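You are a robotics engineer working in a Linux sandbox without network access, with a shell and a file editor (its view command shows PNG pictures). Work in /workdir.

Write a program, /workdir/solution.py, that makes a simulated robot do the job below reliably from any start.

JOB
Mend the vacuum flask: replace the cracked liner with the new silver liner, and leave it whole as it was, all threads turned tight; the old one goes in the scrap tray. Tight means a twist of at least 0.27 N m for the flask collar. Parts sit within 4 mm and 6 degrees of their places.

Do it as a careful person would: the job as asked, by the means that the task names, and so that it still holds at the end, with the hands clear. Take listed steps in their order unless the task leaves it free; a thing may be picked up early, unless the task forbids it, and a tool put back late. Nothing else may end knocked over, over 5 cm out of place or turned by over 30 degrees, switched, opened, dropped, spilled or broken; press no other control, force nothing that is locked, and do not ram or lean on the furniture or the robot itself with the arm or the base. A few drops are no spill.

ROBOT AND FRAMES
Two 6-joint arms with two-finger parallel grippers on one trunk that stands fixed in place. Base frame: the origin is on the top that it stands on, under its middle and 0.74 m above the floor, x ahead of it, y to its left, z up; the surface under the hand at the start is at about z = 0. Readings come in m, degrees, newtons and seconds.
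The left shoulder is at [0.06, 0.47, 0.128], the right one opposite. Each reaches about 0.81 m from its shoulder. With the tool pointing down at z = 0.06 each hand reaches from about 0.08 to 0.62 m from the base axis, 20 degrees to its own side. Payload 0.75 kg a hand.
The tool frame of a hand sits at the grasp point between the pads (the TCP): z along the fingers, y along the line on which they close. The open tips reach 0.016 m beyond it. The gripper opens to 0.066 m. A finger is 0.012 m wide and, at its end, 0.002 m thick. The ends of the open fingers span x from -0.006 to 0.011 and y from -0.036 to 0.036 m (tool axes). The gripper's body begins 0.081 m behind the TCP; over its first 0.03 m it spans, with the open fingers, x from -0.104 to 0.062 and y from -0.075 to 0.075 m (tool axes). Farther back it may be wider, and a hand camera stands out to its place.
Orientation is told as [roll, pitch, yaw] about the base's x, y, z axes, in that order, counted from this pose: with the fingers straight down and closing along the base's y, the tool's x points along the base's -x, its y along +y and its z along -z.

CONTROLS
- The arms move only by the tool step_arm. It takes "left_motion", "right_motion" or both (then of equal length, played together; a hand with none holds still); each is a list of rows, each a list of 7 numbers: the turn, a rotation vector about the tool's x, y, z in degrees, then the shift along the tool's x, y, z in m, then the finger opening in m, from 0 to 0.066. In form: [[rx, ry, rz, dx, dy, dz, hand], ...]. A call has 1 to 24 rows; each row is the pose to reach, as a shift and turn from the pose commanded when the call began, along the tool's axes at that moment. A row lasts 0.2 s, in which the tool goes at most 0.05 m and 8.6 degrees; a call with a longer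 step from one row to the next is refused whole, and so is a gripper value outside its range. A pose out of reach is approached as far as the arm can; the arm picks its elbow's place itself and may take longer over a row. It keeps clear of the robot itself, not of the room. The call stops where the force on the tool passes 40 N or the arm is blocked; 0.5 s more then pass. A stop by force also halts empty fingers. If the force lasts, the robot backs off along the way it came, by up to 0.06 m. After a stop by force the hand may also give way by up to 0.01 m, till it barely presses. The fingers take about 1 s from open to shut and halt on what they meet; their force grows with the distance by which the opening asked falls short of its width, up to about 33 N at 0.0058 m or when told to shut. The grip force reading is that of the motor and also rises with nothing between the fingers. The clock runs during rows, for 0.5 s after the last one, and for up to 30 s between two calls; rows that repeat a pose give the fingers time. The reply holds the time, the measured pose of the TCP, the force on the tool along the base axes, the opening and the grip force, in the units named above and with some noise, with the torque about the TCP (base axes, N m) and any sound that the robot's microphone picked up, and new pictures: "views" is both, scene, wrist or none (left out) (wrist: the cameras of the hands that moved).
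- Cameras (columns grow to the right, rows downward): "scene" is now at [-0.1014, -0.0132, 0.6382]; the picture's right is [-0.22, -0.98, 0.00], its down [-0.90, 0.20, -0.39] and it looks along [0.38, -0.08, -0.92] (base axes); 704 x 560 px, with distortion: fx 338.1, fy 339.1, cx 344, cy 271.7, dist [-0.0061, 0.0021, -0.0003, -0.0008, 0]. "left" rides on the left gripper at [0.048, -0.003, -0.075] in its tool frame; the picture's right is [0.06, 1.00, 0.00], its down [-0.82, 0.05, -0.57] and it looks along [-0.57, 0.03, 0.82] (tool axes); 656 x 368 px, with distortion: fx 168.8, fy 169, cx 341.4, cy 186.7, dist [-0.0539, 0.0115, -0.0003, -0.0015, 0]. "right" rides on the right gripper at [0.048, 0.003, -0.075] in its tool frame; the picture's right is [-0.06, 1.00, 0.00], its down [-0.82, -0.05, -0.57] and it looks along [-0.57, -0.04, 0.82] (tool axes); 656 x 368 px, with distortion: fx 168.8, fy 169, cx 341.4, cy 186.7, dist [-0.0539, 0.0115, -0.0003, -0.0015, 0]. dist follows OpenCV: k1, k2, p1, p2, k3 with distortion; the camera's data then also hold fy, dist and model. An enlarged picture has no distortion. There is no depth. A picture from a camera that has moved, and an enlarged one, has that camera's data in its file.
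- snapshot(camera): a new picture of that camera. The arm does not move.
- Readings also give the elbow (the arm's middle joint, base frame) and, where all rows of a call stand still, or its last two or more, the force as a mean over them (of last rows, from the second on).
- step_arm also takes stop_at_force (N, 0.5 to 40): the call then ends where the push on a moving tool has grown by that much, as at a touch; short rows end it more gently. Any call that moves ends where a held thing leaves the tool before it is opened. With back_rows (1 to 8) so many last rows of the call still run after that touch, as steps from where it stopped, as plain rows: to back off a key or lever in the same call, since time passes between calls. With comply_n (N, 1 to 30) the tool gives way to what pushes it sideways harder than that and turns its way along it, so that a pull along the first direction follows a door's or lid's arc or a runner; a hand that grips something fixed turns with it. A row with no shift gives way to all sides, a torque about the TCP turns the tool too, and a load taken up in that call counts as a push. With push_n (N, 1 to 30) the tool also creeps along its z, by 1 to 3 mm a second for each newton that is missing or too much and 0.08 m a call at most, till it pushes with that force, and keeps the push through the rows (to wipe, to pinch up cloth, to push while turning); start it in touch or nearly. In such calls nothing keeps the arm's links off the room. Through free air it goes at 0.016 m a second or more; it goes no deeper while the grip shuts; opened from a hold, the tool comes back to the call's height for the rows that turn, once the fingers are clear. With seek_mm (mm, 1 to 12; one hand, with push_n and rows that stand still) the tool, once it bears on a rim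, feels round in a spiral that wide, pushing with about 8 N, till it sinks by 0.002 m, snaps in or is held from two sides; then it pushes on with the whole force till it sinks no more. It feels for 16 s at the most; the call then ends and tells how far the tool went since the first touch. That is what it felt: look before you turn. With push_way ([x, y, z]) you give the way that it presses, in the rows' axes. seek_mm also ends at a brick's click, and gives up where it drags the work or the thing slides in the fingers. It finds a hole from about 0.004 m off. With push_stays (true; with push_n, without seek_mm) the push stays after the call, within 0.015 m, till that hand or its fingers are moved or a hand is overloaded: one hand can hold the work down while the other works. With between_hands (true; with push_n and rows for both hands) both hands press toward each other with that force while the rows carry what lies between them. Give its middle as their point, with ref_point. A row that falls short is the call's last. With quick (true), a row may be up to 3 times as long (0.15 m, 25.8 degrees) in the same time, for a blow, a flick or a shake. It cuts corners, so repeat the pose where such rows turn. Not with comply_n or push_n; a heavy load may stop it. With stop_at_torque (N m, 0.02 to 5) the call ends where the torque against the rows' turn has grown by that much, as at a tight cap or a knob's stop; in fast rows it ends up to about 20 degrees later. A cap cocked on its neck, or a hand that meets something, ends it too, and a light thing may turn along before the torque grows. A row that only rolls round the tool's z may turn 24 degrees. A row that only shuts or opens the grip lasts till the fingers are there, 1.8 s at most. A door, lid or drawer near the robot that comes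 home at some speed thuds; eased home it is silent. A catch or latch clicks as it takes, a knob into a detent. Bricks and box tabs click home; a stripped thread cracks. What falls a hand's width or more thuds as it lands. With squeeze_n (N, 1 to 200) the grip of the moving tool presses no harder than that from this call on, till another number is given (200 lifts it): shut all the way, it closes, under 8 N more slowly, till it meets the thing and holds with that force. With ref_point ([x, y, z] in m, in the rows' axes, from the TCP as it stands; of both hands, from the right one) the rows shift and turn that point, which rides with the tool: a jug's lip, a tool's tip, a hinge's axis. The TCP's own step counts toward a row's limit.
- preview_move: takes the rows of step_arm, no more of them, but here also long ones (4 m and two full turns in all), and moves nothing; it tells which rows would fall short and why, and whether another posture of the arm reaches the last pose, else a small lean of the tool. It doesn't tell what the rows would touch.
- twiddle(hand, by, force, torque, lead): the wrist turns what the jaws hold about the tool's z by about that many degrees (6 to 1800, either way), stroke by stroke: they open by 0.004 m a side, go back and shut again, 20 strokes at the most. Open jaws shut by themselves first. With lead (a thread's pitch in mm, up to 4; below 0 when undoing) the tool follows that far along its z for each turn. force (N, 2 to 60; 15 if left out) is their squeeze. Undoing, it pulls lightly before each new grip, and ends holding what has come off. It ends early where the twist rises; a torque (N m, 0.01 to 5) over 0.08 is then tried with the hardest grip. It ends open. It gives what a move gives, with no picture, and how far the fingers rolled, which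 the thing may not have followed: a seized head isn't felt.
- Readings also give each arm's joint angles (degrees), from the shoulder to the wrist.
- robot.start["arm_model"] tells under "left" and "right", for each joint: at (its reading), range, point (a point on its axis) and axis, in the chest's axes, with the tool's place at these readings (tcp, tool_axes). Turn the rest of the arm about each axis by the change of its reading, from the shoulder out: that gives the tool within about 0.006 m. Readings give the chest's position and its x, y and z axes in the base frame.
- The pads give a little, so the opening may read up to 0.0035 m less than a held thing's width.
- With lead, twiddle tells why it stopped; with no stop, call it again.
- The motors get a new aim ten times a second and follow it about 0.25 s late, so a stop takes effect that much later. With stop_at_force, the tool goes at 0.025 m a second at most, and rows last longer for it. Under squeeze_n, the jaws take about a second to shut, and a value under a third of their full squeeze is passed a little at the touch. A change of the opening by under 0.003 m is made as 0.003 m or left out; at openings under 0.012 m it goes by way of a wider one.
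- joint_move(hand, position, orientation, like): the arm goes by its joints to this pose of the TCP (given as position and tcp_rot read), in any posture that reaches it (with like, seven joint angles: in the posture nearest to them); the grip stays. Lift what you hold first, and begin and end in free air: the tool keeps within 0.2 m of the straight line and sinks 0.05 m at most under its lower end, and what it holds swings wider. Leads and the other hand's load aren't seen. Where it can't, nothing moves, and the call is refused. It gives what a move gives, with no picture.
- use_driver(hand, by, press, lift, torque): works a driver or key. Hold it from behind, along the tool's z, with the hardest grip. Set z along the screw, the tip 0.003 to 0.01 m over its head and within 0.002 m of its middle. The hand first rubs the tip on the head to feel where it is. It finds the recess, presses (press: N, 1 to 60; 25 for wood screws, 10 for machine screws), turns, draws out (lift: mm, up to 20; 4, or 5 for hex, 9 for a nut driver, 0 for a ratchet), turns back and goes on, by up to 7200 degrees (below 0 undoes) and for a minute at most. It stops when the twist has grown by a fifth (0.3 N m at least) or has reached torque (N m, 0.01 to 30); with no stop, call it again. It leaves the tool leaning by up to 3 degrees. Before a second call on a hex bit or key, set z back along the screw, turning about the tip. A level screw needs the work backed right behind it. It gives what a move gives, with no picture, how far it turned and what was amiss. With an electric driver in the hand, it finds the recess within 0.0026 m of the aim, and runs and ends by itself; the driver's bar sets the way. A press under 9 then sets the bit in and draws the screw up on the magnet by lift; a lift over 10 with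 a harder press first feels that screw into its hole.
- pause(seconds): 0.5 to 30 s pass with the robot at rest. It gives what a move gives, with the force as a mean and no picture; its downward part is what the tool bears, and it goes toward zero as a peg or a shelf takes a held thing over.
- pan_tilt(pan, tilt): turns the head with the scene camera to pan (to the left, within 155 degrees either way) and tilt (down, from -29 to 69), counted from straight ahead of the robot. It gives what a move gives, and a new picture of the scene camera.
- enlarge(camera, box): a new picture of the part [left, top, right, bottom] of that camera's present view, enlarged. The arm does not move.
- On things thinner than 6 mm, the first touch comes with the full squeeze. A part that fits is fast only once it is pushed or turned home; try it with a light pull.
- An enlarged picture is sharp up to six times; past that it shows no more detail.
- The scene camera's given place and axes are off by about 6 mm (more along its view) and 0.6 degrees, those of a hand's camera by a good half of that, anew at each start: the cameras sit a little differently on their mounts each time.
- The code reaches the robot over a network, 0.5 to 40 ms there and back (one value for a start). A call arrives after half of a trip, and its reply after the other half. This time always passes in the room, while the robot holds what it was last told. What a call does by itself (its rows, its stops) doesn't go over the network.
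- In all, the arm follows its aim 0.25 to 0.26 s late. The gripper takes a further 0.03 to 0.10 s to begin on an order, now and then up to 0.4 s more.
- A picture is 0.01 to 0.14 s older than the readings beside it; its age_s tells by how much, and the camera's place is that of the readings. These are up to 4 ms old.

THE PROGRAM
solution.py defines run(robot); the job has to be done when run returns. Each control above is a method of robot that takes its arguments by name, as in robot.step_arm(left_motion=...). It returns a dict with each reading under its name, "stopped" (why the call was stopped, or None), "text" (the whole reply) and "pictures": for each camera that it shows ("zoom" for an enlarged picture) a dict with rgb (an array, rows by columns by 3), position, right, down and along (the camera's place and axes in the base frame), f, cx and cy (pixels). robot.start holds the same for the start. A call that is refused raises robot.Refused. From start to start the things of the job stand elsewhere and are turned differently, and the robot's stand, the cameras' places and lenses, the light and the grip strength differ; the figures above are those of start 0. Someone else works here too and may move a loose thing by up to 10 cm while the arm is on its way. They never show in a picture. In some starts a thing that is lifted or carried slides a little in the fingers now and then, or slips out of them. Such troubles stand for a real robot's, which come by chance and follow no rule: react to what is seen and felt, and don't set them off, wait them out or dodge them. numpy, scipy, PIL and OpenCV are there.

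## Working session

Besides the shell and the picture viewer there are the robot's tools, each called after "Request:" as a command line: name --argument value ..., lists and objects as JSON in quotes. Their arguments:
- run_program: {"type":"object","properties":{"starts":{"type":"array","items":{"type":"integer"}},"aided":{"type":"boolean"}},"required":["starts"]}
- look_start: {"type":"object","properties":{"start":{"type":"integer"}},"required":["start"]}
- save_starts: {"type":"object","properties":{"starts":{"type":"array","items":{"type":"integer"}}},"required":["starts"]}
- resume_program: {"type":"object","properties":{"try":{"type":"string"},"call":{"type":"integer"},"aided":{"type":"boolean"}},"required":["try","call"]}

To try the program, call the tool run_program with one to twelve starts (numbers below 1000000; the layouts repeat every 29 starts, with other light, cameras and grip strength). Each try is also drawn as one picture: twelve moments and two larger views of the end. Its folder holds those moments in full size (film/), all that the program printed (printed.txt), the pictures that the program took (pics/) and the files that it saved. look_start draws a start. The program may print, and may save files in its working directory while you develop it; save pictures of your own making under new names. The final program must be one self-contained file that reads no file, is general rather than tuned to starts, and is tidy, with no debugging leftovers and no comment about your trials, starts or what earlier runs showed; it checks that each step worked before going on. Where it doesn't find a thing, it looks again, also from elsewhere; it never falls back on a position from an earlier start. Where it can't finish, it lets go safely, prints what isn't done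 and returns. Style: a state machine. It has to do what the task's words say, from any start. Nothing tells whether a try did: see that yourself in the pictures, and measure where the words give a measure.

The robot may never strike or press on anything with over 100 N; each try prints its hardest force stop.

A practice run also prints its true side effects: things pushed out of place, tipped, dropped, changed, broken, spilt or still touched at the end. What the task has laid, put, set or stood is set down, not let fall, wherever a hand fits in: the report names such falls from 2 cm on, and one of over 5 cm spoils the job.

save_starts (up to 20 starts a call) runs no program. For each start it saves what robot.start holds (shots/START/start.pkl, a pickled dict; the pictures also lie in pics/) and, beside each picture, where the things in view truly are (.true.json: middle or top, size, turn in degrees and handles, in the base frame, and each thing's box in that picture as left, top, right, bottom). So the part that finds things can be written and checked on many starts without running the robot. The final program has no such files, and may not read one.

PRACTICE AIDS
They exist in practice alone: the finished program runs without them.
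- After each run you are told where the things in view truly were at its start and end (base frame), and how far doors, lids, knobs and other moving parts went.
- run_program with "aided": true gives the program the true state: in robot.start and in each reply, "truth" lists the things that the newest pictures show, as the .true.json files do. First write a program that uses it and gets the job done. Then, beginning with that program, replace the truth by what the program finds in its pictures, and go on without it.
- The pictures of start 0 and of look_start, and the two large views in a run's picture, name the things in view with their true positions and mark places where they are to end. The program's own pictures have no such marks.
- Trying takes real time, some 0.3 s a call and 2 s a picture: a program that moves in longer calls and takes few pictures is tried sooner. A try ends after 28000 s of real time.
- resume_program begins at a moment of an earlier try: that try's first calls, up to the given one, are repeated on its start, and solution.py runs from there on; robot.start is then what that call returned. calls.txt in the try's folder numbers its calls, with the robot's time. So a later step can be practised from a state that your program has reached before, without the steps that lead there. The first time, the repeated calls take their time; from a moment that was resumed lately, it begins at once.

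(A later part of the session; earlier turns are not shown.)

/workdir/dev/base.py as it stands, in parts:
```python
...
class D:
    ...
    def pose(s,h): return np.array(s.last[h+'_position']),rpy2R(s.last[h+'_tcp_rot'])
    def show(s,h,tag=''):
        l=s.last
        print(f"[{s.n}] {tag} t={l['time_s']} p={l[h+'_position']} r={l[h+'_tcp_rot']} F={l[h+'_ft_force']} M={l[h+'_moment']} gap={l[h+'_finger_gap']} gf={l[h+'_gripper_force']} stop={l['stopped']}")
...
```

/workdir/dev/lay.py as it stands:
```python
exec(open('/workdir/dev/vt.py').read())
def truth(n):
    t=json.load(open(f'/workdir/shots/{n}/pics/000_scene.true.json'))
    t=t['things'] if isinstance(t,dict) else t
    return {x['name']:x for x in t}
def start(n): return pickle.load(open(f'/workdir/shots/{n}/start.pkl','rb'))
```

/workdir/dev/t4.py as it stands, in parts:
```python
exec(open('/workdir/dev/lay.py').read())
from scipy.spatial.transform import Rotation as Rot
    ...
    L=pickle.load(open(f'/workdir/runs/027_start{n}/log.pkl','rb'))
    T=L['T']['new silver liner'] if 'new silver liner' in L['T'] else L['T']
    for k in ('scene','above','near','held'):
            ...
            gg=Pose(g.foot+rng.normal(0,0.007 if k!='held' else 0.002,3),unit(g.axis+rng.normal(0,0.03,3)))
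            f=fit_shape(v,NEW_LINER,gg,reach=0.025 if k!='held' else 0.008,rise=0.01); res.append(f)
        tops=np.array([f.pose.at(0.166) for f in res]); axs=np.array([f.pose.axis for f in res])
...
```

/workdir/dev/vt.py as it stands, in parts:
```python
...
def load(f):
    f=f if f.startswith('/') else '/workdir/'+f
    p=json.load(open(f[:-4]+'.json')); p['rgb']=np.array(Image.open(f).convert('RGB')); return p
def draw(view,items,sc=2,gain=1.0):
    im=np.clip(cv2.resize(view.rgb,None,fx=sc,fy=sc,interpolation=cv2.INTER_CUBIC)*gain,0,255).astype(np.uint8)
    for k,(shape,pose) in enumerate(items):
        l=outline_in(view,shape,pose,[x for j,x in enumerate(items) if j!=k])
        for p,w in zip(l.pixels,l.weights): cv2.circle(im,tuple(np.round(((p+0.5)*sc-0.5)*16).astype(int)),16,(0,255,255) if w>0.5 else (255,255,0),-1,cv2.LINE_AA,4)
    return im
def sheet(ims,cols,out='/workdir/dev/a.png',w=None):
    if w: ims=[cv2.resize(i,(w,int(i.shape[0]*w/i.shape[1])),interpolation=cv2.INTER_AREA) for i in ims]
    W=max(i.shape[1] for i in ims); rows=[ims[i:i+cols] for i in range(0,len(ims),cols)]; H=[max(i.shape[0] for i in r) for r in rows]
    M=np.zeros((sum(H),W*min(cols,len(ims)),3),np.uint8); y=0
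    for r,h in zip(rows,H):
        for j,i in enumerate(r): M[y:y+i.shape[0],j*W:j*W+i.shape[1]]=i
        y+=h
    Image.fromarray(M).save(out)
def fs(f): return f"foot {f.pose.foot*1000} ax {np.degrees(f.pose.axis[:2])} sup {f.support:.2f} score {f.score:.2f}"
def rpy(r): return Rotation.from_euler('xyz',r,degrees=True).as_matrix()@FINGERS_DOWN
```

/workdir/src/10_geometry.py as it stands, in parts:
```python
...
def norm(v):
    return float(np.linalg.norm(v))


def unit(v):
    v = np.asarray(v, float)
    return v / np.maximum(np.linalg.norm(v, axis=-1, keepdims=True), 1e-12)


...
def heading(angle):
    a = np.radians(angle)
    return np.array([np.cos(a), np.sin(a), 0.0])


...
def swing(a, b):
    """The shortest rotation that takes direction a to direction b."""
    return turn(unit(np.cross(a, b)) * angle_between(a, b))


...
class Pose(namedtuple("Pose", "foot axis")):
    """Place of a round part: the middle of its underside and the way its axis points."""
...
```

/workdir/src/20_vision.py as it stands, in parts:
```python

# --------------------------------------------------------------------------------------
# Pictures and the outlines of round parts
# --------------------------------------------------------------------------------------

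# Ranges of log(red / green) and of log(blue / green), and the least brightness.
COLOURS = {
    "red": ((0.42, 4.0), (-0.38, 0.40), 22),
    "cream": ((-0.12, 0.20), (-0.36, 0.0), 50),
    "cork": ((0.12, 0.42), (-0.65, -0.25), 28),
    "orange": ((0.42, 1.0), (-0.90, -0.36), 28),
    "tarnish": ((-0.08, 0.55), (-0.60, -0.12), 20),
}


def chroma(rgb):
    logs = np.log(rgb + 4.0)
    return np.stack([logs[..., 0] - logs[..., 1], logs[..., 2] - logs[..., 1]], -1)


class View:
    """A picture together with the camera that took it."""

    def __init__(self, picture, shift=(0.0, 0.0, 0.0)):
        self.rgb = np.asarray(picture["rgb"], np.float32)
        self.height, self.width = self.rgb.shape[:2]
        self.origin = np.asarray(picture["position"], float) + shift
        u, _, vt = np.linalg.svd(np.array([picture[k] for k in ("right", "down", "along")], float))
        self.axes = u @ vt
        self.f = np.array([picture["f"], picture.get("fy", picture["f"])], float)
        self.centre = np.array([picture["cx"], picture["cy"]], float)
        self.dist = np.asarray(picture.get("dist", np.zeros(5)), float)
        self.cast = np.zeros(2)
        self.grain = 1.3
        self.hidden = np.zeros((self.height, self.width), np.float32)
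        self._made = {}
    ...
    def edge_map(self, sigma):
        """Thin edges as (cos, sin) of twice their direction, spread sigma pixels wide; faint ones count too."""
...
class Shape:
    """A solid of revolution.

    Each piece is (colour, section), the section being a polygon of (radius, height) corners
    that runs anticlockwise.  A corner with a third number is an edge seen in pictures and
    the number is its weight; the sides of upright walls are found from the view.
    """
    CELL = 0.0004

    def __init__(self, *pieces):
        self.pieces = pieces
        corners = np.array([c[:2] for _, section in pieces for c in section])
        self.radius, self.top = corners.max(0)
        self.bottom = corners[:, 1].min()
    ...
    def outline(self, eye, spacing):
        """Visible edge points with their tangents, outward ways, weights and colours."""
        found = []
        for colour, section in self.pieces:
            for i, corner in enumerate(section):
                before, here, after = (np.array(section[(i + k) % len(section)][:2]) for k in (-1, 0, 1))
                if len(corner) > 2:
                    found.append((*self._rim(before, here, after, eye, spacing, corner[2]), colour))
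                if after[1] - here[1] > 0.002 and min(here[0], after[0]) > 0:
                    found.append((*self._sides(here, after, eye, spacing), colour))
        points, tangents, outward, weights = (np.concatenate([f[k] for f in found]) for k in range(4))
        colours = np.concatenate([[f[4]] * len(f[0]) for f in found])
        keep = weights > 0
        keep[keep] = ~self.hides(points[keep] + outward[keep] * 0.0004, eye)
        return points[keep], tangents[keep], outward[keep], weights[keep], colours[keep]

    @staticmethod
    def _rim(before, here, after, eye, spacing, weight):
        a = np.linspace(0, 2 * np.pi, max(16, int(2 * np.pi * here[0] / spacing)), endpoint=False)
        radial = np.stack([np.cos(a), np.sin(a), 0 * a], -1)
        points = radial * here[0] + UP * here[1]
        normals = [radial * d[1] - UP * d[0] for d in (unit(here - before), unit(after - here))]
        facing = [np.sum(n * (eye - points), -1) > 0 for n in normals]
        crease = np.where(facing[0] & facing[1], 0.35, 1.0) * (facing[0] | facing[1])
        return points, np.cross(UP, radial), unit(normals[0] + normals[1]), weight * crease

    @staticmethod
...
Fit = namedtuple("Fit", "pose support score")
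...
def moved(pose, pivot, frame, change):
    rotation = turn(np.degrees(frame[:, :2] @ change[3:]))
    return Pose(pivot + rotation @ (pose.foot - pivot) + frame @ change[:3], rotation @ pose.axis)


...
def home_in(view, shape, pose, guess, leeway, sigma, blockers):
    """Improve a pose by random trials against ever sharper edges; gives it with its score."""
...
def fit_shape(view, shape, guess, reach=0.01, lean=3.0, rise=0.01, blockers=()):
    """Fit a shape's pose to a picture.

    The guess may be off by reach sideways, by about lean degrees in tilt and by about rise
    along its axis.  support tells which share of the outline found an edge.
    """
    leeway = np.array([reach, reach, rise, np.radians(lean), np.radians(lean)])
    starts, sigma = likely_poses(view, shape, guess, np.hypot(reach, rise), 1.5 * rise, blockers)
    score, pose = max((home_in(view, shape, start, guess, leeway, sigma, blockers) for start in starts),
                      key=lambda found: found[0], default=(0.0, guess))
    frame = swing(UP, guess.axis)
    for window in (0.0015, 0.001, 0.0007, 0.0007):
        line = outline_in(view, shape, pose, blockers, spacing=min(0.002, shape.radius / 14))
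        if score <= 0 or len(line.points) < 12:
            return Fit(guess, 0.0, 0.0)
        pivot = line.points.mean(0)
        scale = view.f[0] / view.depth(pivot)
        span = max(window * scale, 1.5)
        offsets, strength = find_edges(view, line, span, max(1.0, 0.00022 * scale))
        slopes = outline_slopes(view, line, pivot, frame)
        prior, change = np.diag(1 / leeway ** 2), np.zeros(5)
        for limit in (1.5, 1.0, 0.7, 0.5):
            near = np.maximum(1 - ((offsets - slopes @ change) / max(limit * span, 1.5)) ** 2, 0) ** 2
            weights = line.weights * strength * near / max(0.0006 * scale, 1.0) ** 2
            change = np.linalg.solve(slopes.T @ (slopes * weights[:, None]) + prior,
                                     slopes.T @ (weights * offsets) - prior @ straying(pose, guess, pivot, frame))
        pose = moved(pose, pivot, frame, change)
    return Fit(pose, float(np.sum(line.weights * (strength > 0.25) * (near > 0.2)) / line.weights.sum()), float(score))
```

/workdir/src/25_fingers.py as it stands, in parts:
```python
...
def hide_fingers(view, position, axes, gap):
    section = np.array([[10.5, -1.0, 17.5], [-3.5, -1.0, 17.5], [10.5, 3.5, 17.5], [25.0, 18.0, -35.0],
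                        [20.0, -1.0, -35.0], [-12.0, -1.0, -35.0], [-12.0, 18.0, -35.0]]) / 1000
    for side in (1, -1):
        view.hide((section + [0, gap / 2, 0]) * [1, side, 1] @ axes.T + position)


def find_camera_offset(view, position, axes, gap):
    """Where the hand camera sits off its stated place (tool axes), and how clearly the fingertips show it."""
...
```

View /workdir/dev/a.png

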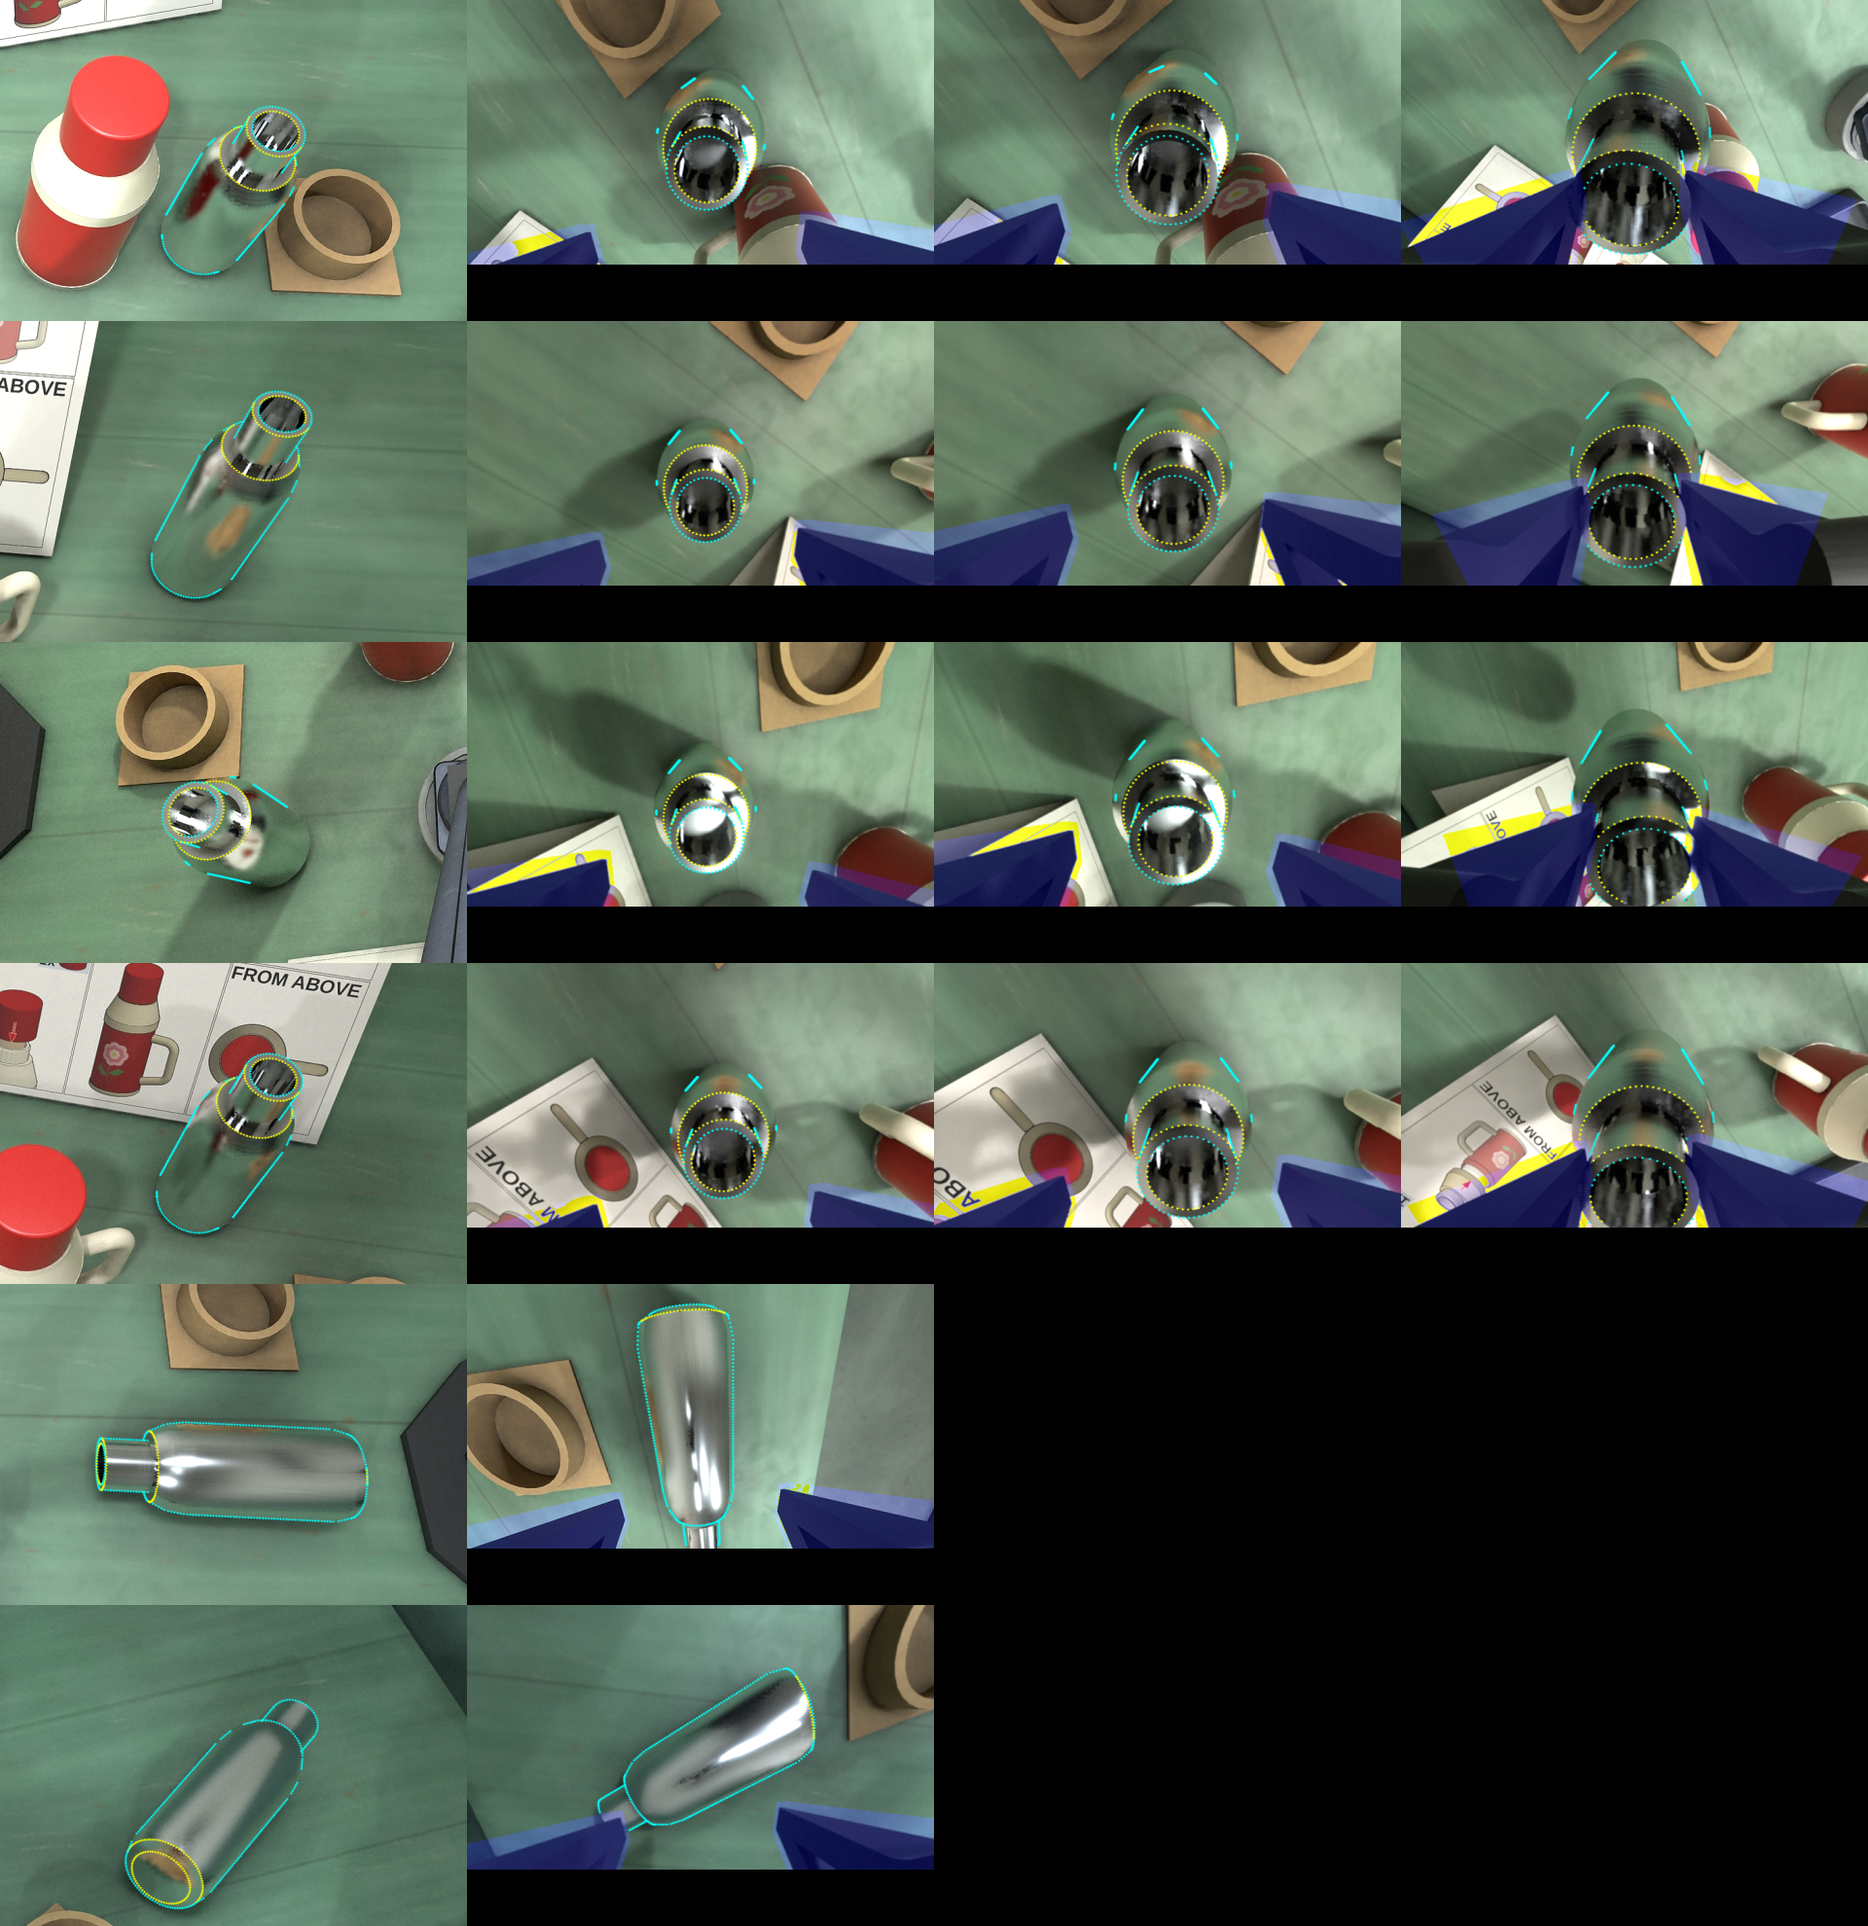

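```bash
cd /workdir; python3 - <<'E'
s=open('src/20_vision.py').read()
s=s.replace('''        crease = np.where(facing[0] & facing[1], 0.35, 1.0) * (facing[0] | facing[1])
        return points, np.cross(UP, radial), unit(normals[0] + normals[1]), weight * crease
''','''        weights = np.where(facing[0] & facing[1], crease, 1.0) * (facing[0] | facing[1])
        return points, np.cross(UP, radial), unit(normals[0] + normals[1]), weights
''').replace("def _rim(before, here, after, eye, spacing, weight):","def _rim(before, here, after, eye, spacing, crease):")
s=s.replace('''A corner with a third number is an edge seen in pictures and
    the number is its weight; the sides of upright walls are found from the view.''','''A corner with a third number is an edge seen in pictures; the
    number is its weight where both of its faces show.  The sides of walls follow from the view.''')
s=s.replace('''        keep = weights > 0
''','''        weights *= np.linalg.norm(np.cross(tangents, unit(eye - points)), axis=-1)
        keep = weights > 0
''')
open('src/20_vision.py','w').write(s)
open('src/30_parts.py','w').write('''

# --------------------------------------------------------------------------------------
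# The flask's parts
# --------------------------------------------------------------------------------------

def in_mm(colour, *corners):
    return colour, [(c[0] / 1000, c[1] / 1000, *c[2:]) for c in corners]


def liner_shape(colour, ledge):
    return Shape(in_mm(colour, (0, 0), (22, 0, 0.2), (29.1, 3.6, 0.2), (32, 14, 0), (32, 117, 0), (30.2, 130, 0),
                       (24.6, 142, ledge), (18, 142), (18, 176, 0.5), (14.3, 176, 0.5), (14.3, 146), (0, 146)))


CASING = Shape(in_mm("cream", (0, 0), (41, 0, 0.3), (41, 6, 0.2), (0, 6)),
               in_mm("red", (0, 6), (40.1, 6), (40.1, 123, 0.3), (36.6, 123), (36.6, 135, 0.3), (35, 135, 0.3),
                     (35, 12), (0, 12)))
COLLAR_SHAPE = Shape(in_mm("cream", (38, 0), (41.7, 0, 0.3), (41.7, 14, 0.3), (30, 47.3, 0.3), (24.3, 47.3),
                           (24.3, 67, 0.3), (19.2, 67, 0.3), (19.2, 44), (26.5, 44), (38, 12)))
CUP_SHAPE = Shape(in_mm("red", (25.5, 0), (28.8, 0, 0.3), (28.8, 46.4, 0.3), (0, 47), (0, 44), (25.5, 44)))
CORK_SHAPE = Shape(in_mm("cork", (0, 0), (12, 0, 0.3), (13.5, 16), (17.5, 16, 0.3), (17.5, 35, 0.3), (0, 36)))
SEAL_SHAPE = Shape(in_mm("orange", (19, 0, 0.3), (26, 0, 0.3), (26, 12, 0.3), (19, 12, 0.3)))

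# seat: height of the part's underside in the flask; grip: height of the grasp point over its
# underside; width: the fingers' gap on it; close: the gap asked for; clear: lift that frees it.
Part = namedtuple("Part", "name shape seat grip width close clear")
OLD_LINER = Part("cracked liner", liner_shape("tarnish", 0.3), 0.012, 0.166, 0.0355, 0.0, 0.135)
NEW_LINER = Part("new liner", liner_shape(None, 1.0), 0.012, 0.166, 0.0355, 0.0, 0.135)
SEAL = Part("seal", SEAL_SHAPE, 0.154, 0.0185, 0.049, 0.048, 0.046)
COLLAR = Part("collar", COLLAR_SHAPE, 0.123, 0.068, 0.0485, 0.0, 0.077)
CORK = Part("cork", CORK_SHAPE, 0.172, 0.038, 0.033, 0.0, 0.030)
CUP = Part("cup", CUP_SHAPE, 0.170, 0.039, 0.057, 0.0, 0.050)
''')
E
sed -i 's/NEW_LINER/NEW_LINER.shape/g' dev/t4.py; python3 dev/t4.py | cut -c1-200 | grep -v off | sed 's/sup \[/S/; s/[(),]//g'
```

```text
1 scene top [  1.4  -2.6 -11.7] sd [0.  0.  0.1] ax [-0.3 -0.1 -0. ] sd [0. 0. 0.] S0.88 0.74 0.88 0.76 0.88 0.76 0.88 0.73 0.88 0.76] 0.52
1 above top [-7.7 -6.9 -0.2] sd [0. 0. 0.] ax [ 3.6  0.9 -0.1] sd [0. 0. 0.] S0.88 0.74 0.89 0.71 0.88 0.72 0.89 0.68 0.88 0.73] 0.5
1 near top [-6.  -7.5  1.3] sd [0. 0. 0.] ax [ 1.4 -1.9 -0. ] sd [0. 0. 0.] S0.56 0.6 0.56 0.59 0.57 0.6 0.55 0.62 0.55 0.62] 0.55
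1 held top [-2.2 -4.5 -9.6] sd [0.2 0.3 0.3] ax [ 3.5  0.7 -0.1] sd [0.7 0.8 0. ] S0.6 0.47 0.88 0.63 0.59 0.48 0.88 0.7 0.88 0.68] 0.41
8 scene top [4.5 3.4 2.3] sd [0.1 0.1 0.1] ax [-0.7  0.1 -0. ] sd [0. 0. 0.] S0.8 0.77 0.8 0.76 0.8 0.76 0.8 0.76 0.8 0.75] 0.52
8 above top [ 0.5  2.6 -1.1] sd [0. 0. 0.] ax [-0.7 -0.7 -0. ] sd [0. 0. 0.] S0.91 0.78 0.91 0.75 0.91 0.75 0.9 0.76 0.9 0.75] 0.52
8 near top [-0.1  2.1 -1.6] sd [0. 0. 0.] ax [-0.7 -0.8 -0. ] sd [0. 0. 0.] S0.88 0.76 0.88 0.76 0.89 0.75 0.89 0.75 0.89 0.76] 0.59
8 held top [  1.3   0.1 -12.2] sd [7.2 1.  5.8] ax [-0.3 -1.3 -0. ] sd [2.9 0.6 0.2] S0.84 0.74 0.44 0.41 0.84 0.7 0.84 0.71 0.83 0.7] 0.41
12 scene top [-1.1 -0.8 -5. ] sd [0.  0.  0.1] ax [ 0.1  0.4 -0. ] sd [0. 0. 0.] S0.86 0.71 0.86 0.72 0.87 0.71 0.87 0.72 0.87 0.72] 0.54
12 above top [ 1.1 -1.5  1.1] sd [0. 0. 0.] ax [-0.3  0.1 -0. ] sd [0. 0. 0.] S0.84 0.65 0.84 0.64 0.84 0.62 0.83 0.65 0.84 0.65] 0.5
12 near top [ 0.8 -1.7  0.9] sd [0. 0. 0.] ax [-0.3  0.1 -0. ] sd [0. 0. 0.] S0.82 0.6 0.83 0.65 0.83 0.63 0.83 0.65 0.83 0.65] 0.55
12 held top [ 0.3 -2.  -5.9] sd [0. 0. 0.] ax [-0.7 -0.3 -0. ] sd [0. 0. 0.] S0.9 0.71 0.9 0.69 0.9 0.72 0.89 0.69 0.9 0.71] 0.37
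17 scene top [ 11.    1.5 -12.9] sd [0.1 0.  0.1] ax [ 0.3  0.4 -0. ] sd [0. 0. 0.] S0.83 0.65 0.84 0.7 0.84 0.71 0.84 0.7 0.84 0.69] 0.51
17 above top [-6.9  4.6  1.7] sd [0. 0. 0.] ax [ 1.9 -2.2 -0.1] sd [0. 0. 0.] S0.84 0.69 0.85 0.7 0.85 0.7 0.84 0.71 0.84 0.7] 0.51
17 near top [-5.8  3.6  1.4] sd [0. 0. 0.] ax [ 2.  -2.3 -0.1] sd [0. 0. 0.] S0.85 0.64 0.85 0.64 0.85 0.69 0.84 0.68 0.85 0.67] 0.54
17 held top [ 0.7  0.8 -8.3] sd [0. 0. 0.] ax [ 1.7 -1.8 -0.1] sd [0. 0. 0.] S0.86 0.65 0.86 0.67 0.86 0.67 0.86 0.67 0.87 0.63] 0.39
2 scene top [ 7.6  3.1 -3.9] sd [0.  0.1 0.2] ax [3.5 0.  0.2] sd [0. 0. 0.] S0.7 0.67 0.69 0.67 0.69 0.62 0.7 0.67 0.7 0.68] 0.48
2 above top [ 9.5 -1.8 10.2] sd [1.3 3.1 6.2] ax [ 0.6 -0.1 -2.9] sd [0.5 0.  1.6] S0.69 0.65 0.69 0.64 0.7 0.64 0.68 0.66 0.69 0.65] 0.34
16 scene top [-1.7  3.8 -1.2] sd [0.1 0.1 0.1] ax [-0.3 -0.2 -0.4] sd [0. 0. 0.] S0.77 0.72 0.77 0.72 0.77 0.72 0.77 0.71 0.77 0.72] 0.48
16 above top [-0.3 -5.1 -1. ] sd [0.1 0.  0.5] ax [-1.1 -0.7  0.9] sd [0.  0.  0.4] S0.76 0.7 0.76 0.67 0.75 0.67 0.76 0.66 0.74 0.69] 0.34
```

```bash
cd /workdir; cat > /tmp/a.py <<'E'
exec(open('/workdir/dev/lay.py').read())
L=pickle.load(open(f'/workdir/runs/027_start1/log.pkl','rb'))
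k='above'; p,R=np.array(L[k]['p']),rpy(L[k]['rot']); off,q=find_camera_offset(View(L[k]['pic']),p,R,L[k]['gap'])
k='near'; p,R=np.array(L[k]['p']),rpy(L[k]['rot']); v=View(L[k]['pic'],R@off); hide_fingers(v,p,R,L[k]['gap'])
c=np.array(L['T']['new silver liner']['centre'] if 'new silver liner' in L['T'] else L['T']['centre'])
ax=unit([np.radians(3.5),np.radians(.8),1]); top=c+UP*0.078+np.array([-6,-6.3,0])/1000
g=Pose(top-ax*0.166,ax)
for lean in(0.5,1,3):
    f=fit_shape(v,NEW_LINER.shape,g,0.002,lean,0.002); print(fs(f),(f.pose.at(.166)-c-UP*.078)*1000)
e=v.edge_map(1.6); e=np.hypot(e[...,0],e[...,1])
f2=fit_shape(v,NEW_LINER.shape,Pose(c-UP*.088,UP),0.02); print(fs(f2))
sheet([draw(v,[(NEW_LINER.shape,f.pose)],2,1.6)[100:700,400:950],draw(v,[(NEW_LINER.shape,f2.pose)],2,1.6)[100:700,400:950],cv2.resize(np.dstack([e]*3).clip(0,1)*255,None,fx=2,fy=2).astype(np.uint8)[100:700,400:950]],3)
E
python3 /tmp/a.py
```

```text
foot [ 176.1 -205.8   -0.5] ax [3.6 0.8] sup 0.85 score 0.72 [-5.3 -6.4 -0.9]
foot [ 176.1 -205.8   -0.5] ax [3.7 0.8] sup 0.84 score 0.71 [-5.3 -6.4 -0.9]
foot [ 176.  -205.8   -0.5] ax [3.7 0.8] sup 0.85 score 0.71 [-5.3 -6.4 -0.9]
foot [ 176.1 -205.8   -0.6] ax [3.7 0.8] sup 0.85 score 0.68
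```

View /workdir/dev/a.png

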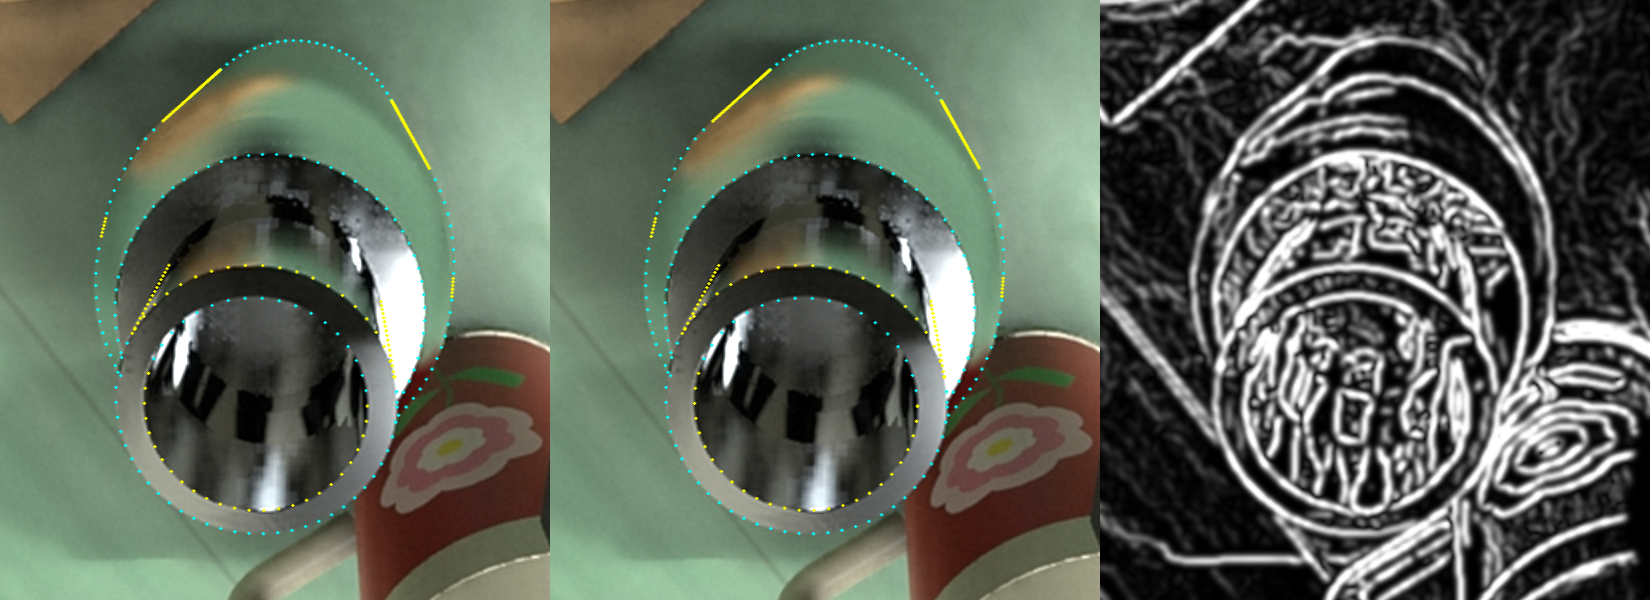

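```bash
cd /workdir; python3 - <<'E'
s=open('src/20_vision.py').read()
a=s.index("    score, pose = max((home_in"); b=s.index("    for window in (0.0015")
s=s[:a]+'''    frame = swing(UP, guess.axis)

    def best_of(poses, blur):
        return max((home_in(view, shape, start, guess, leeway, blur, blockers) for start in poses),
                   key=lambda found: found[0], default=(0.0, guess))

    score, pose = best_of(starts, sigma)
    tilts = [np.radians(lean) * heading(a)[:2] for a in range(0, 360, 60)] + [np.zeros(2)]
    score, pose = best_of([moved(pose, pose.at(shape.top), frame, np.r_[0, 0, 0, t]) for t in tilts], min(sigma, 3.5))
'''+s[b:]
open('src/20_vision.py','w').write(s)
E
python3 dev/t4.py | cut -c1-200 | grep -v off | sed 's/.*sup \[/S/; s/[(),]//g' | paste - - 
```

```text
S0.88 0.75 0.88 0.76 0.88 0.76 0.88 0.74 0.88 0.77] 0.84	S0.88 0.75 0.89 0.73 0.88 0.73 0.89 0.71 0.88 0.73] 0.81
S0.85 0.69 0.85 0.65 0.85 0.64 0.84 0.68 0.85 0.7] 0.86	S0.88 0.68 0.88 0.67 0.88 0.67 0.88 0.7 0.88 0.69] 0.62
S0.8 0.76 0.8 0.76 0.8 0.76 0.8 0.76 0.8 0.76] 0.82	S0.9 0.78 0.91 0.75 0.91 0.75 0.91 0.76 0.9 0.76] 0.8
S0.89 0.76 0.88 0.76 0.89 0.75 0.89 0.76 0.88 0.76] 0.85	S0.84 0.74 0.43 0.41 0.84 0.73 0.83 0.73 0.84 0.7] 0.58
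S0.86 0.71 0.86 0.72 0.87 0.71 0.86 0.73 0.86 0.73] 0.82	S0.84 0.65 0.83 0.65 0.84 0.62 0.84 0.65 0.84 0.65] 0.79
S0.83 0.6 0.83 0.65 0.83 0.65 0.83 0.65 0.83 0.65] 0.85	S0.9 0.72 0.9 0.7 0.9 0.72 0.89 0.7 0.9 0.71] 0.58
S0.83 0.66 0.84 0.71 0.84 0.71 0.84 0.69 0.84 0.7] 0.82	S0.84 0.7 0.85 0.71 0.85 0.7 0.85 0.71 0.84 0.71] 0.8
S0.85 0.64 0.85 0.64 0.85 0.69 0.85 0.68 0.85 0.67] 0.83	S0.86 0.67 0.86 0.68 0.86 0.67 0.86 0.67 0.86 0.64] 0.58
S0.7 0.67 0.69 0.68 0.69 0.63 0.7 0.68 0.7 0.68] 0.75	S0.68 0.66 0.68 0.66 0.7 0.63 0.68 0.66 0.7 0.65] 0.55
S0.77 0.72 0.77 0.73 0.77 0.72 0.77 0.71 0.77 0.72] 0.81	S0.76 0.71 0.76 0.68 0.76 0.69 0.75 0.67 0.75 0.7] 0.54
```

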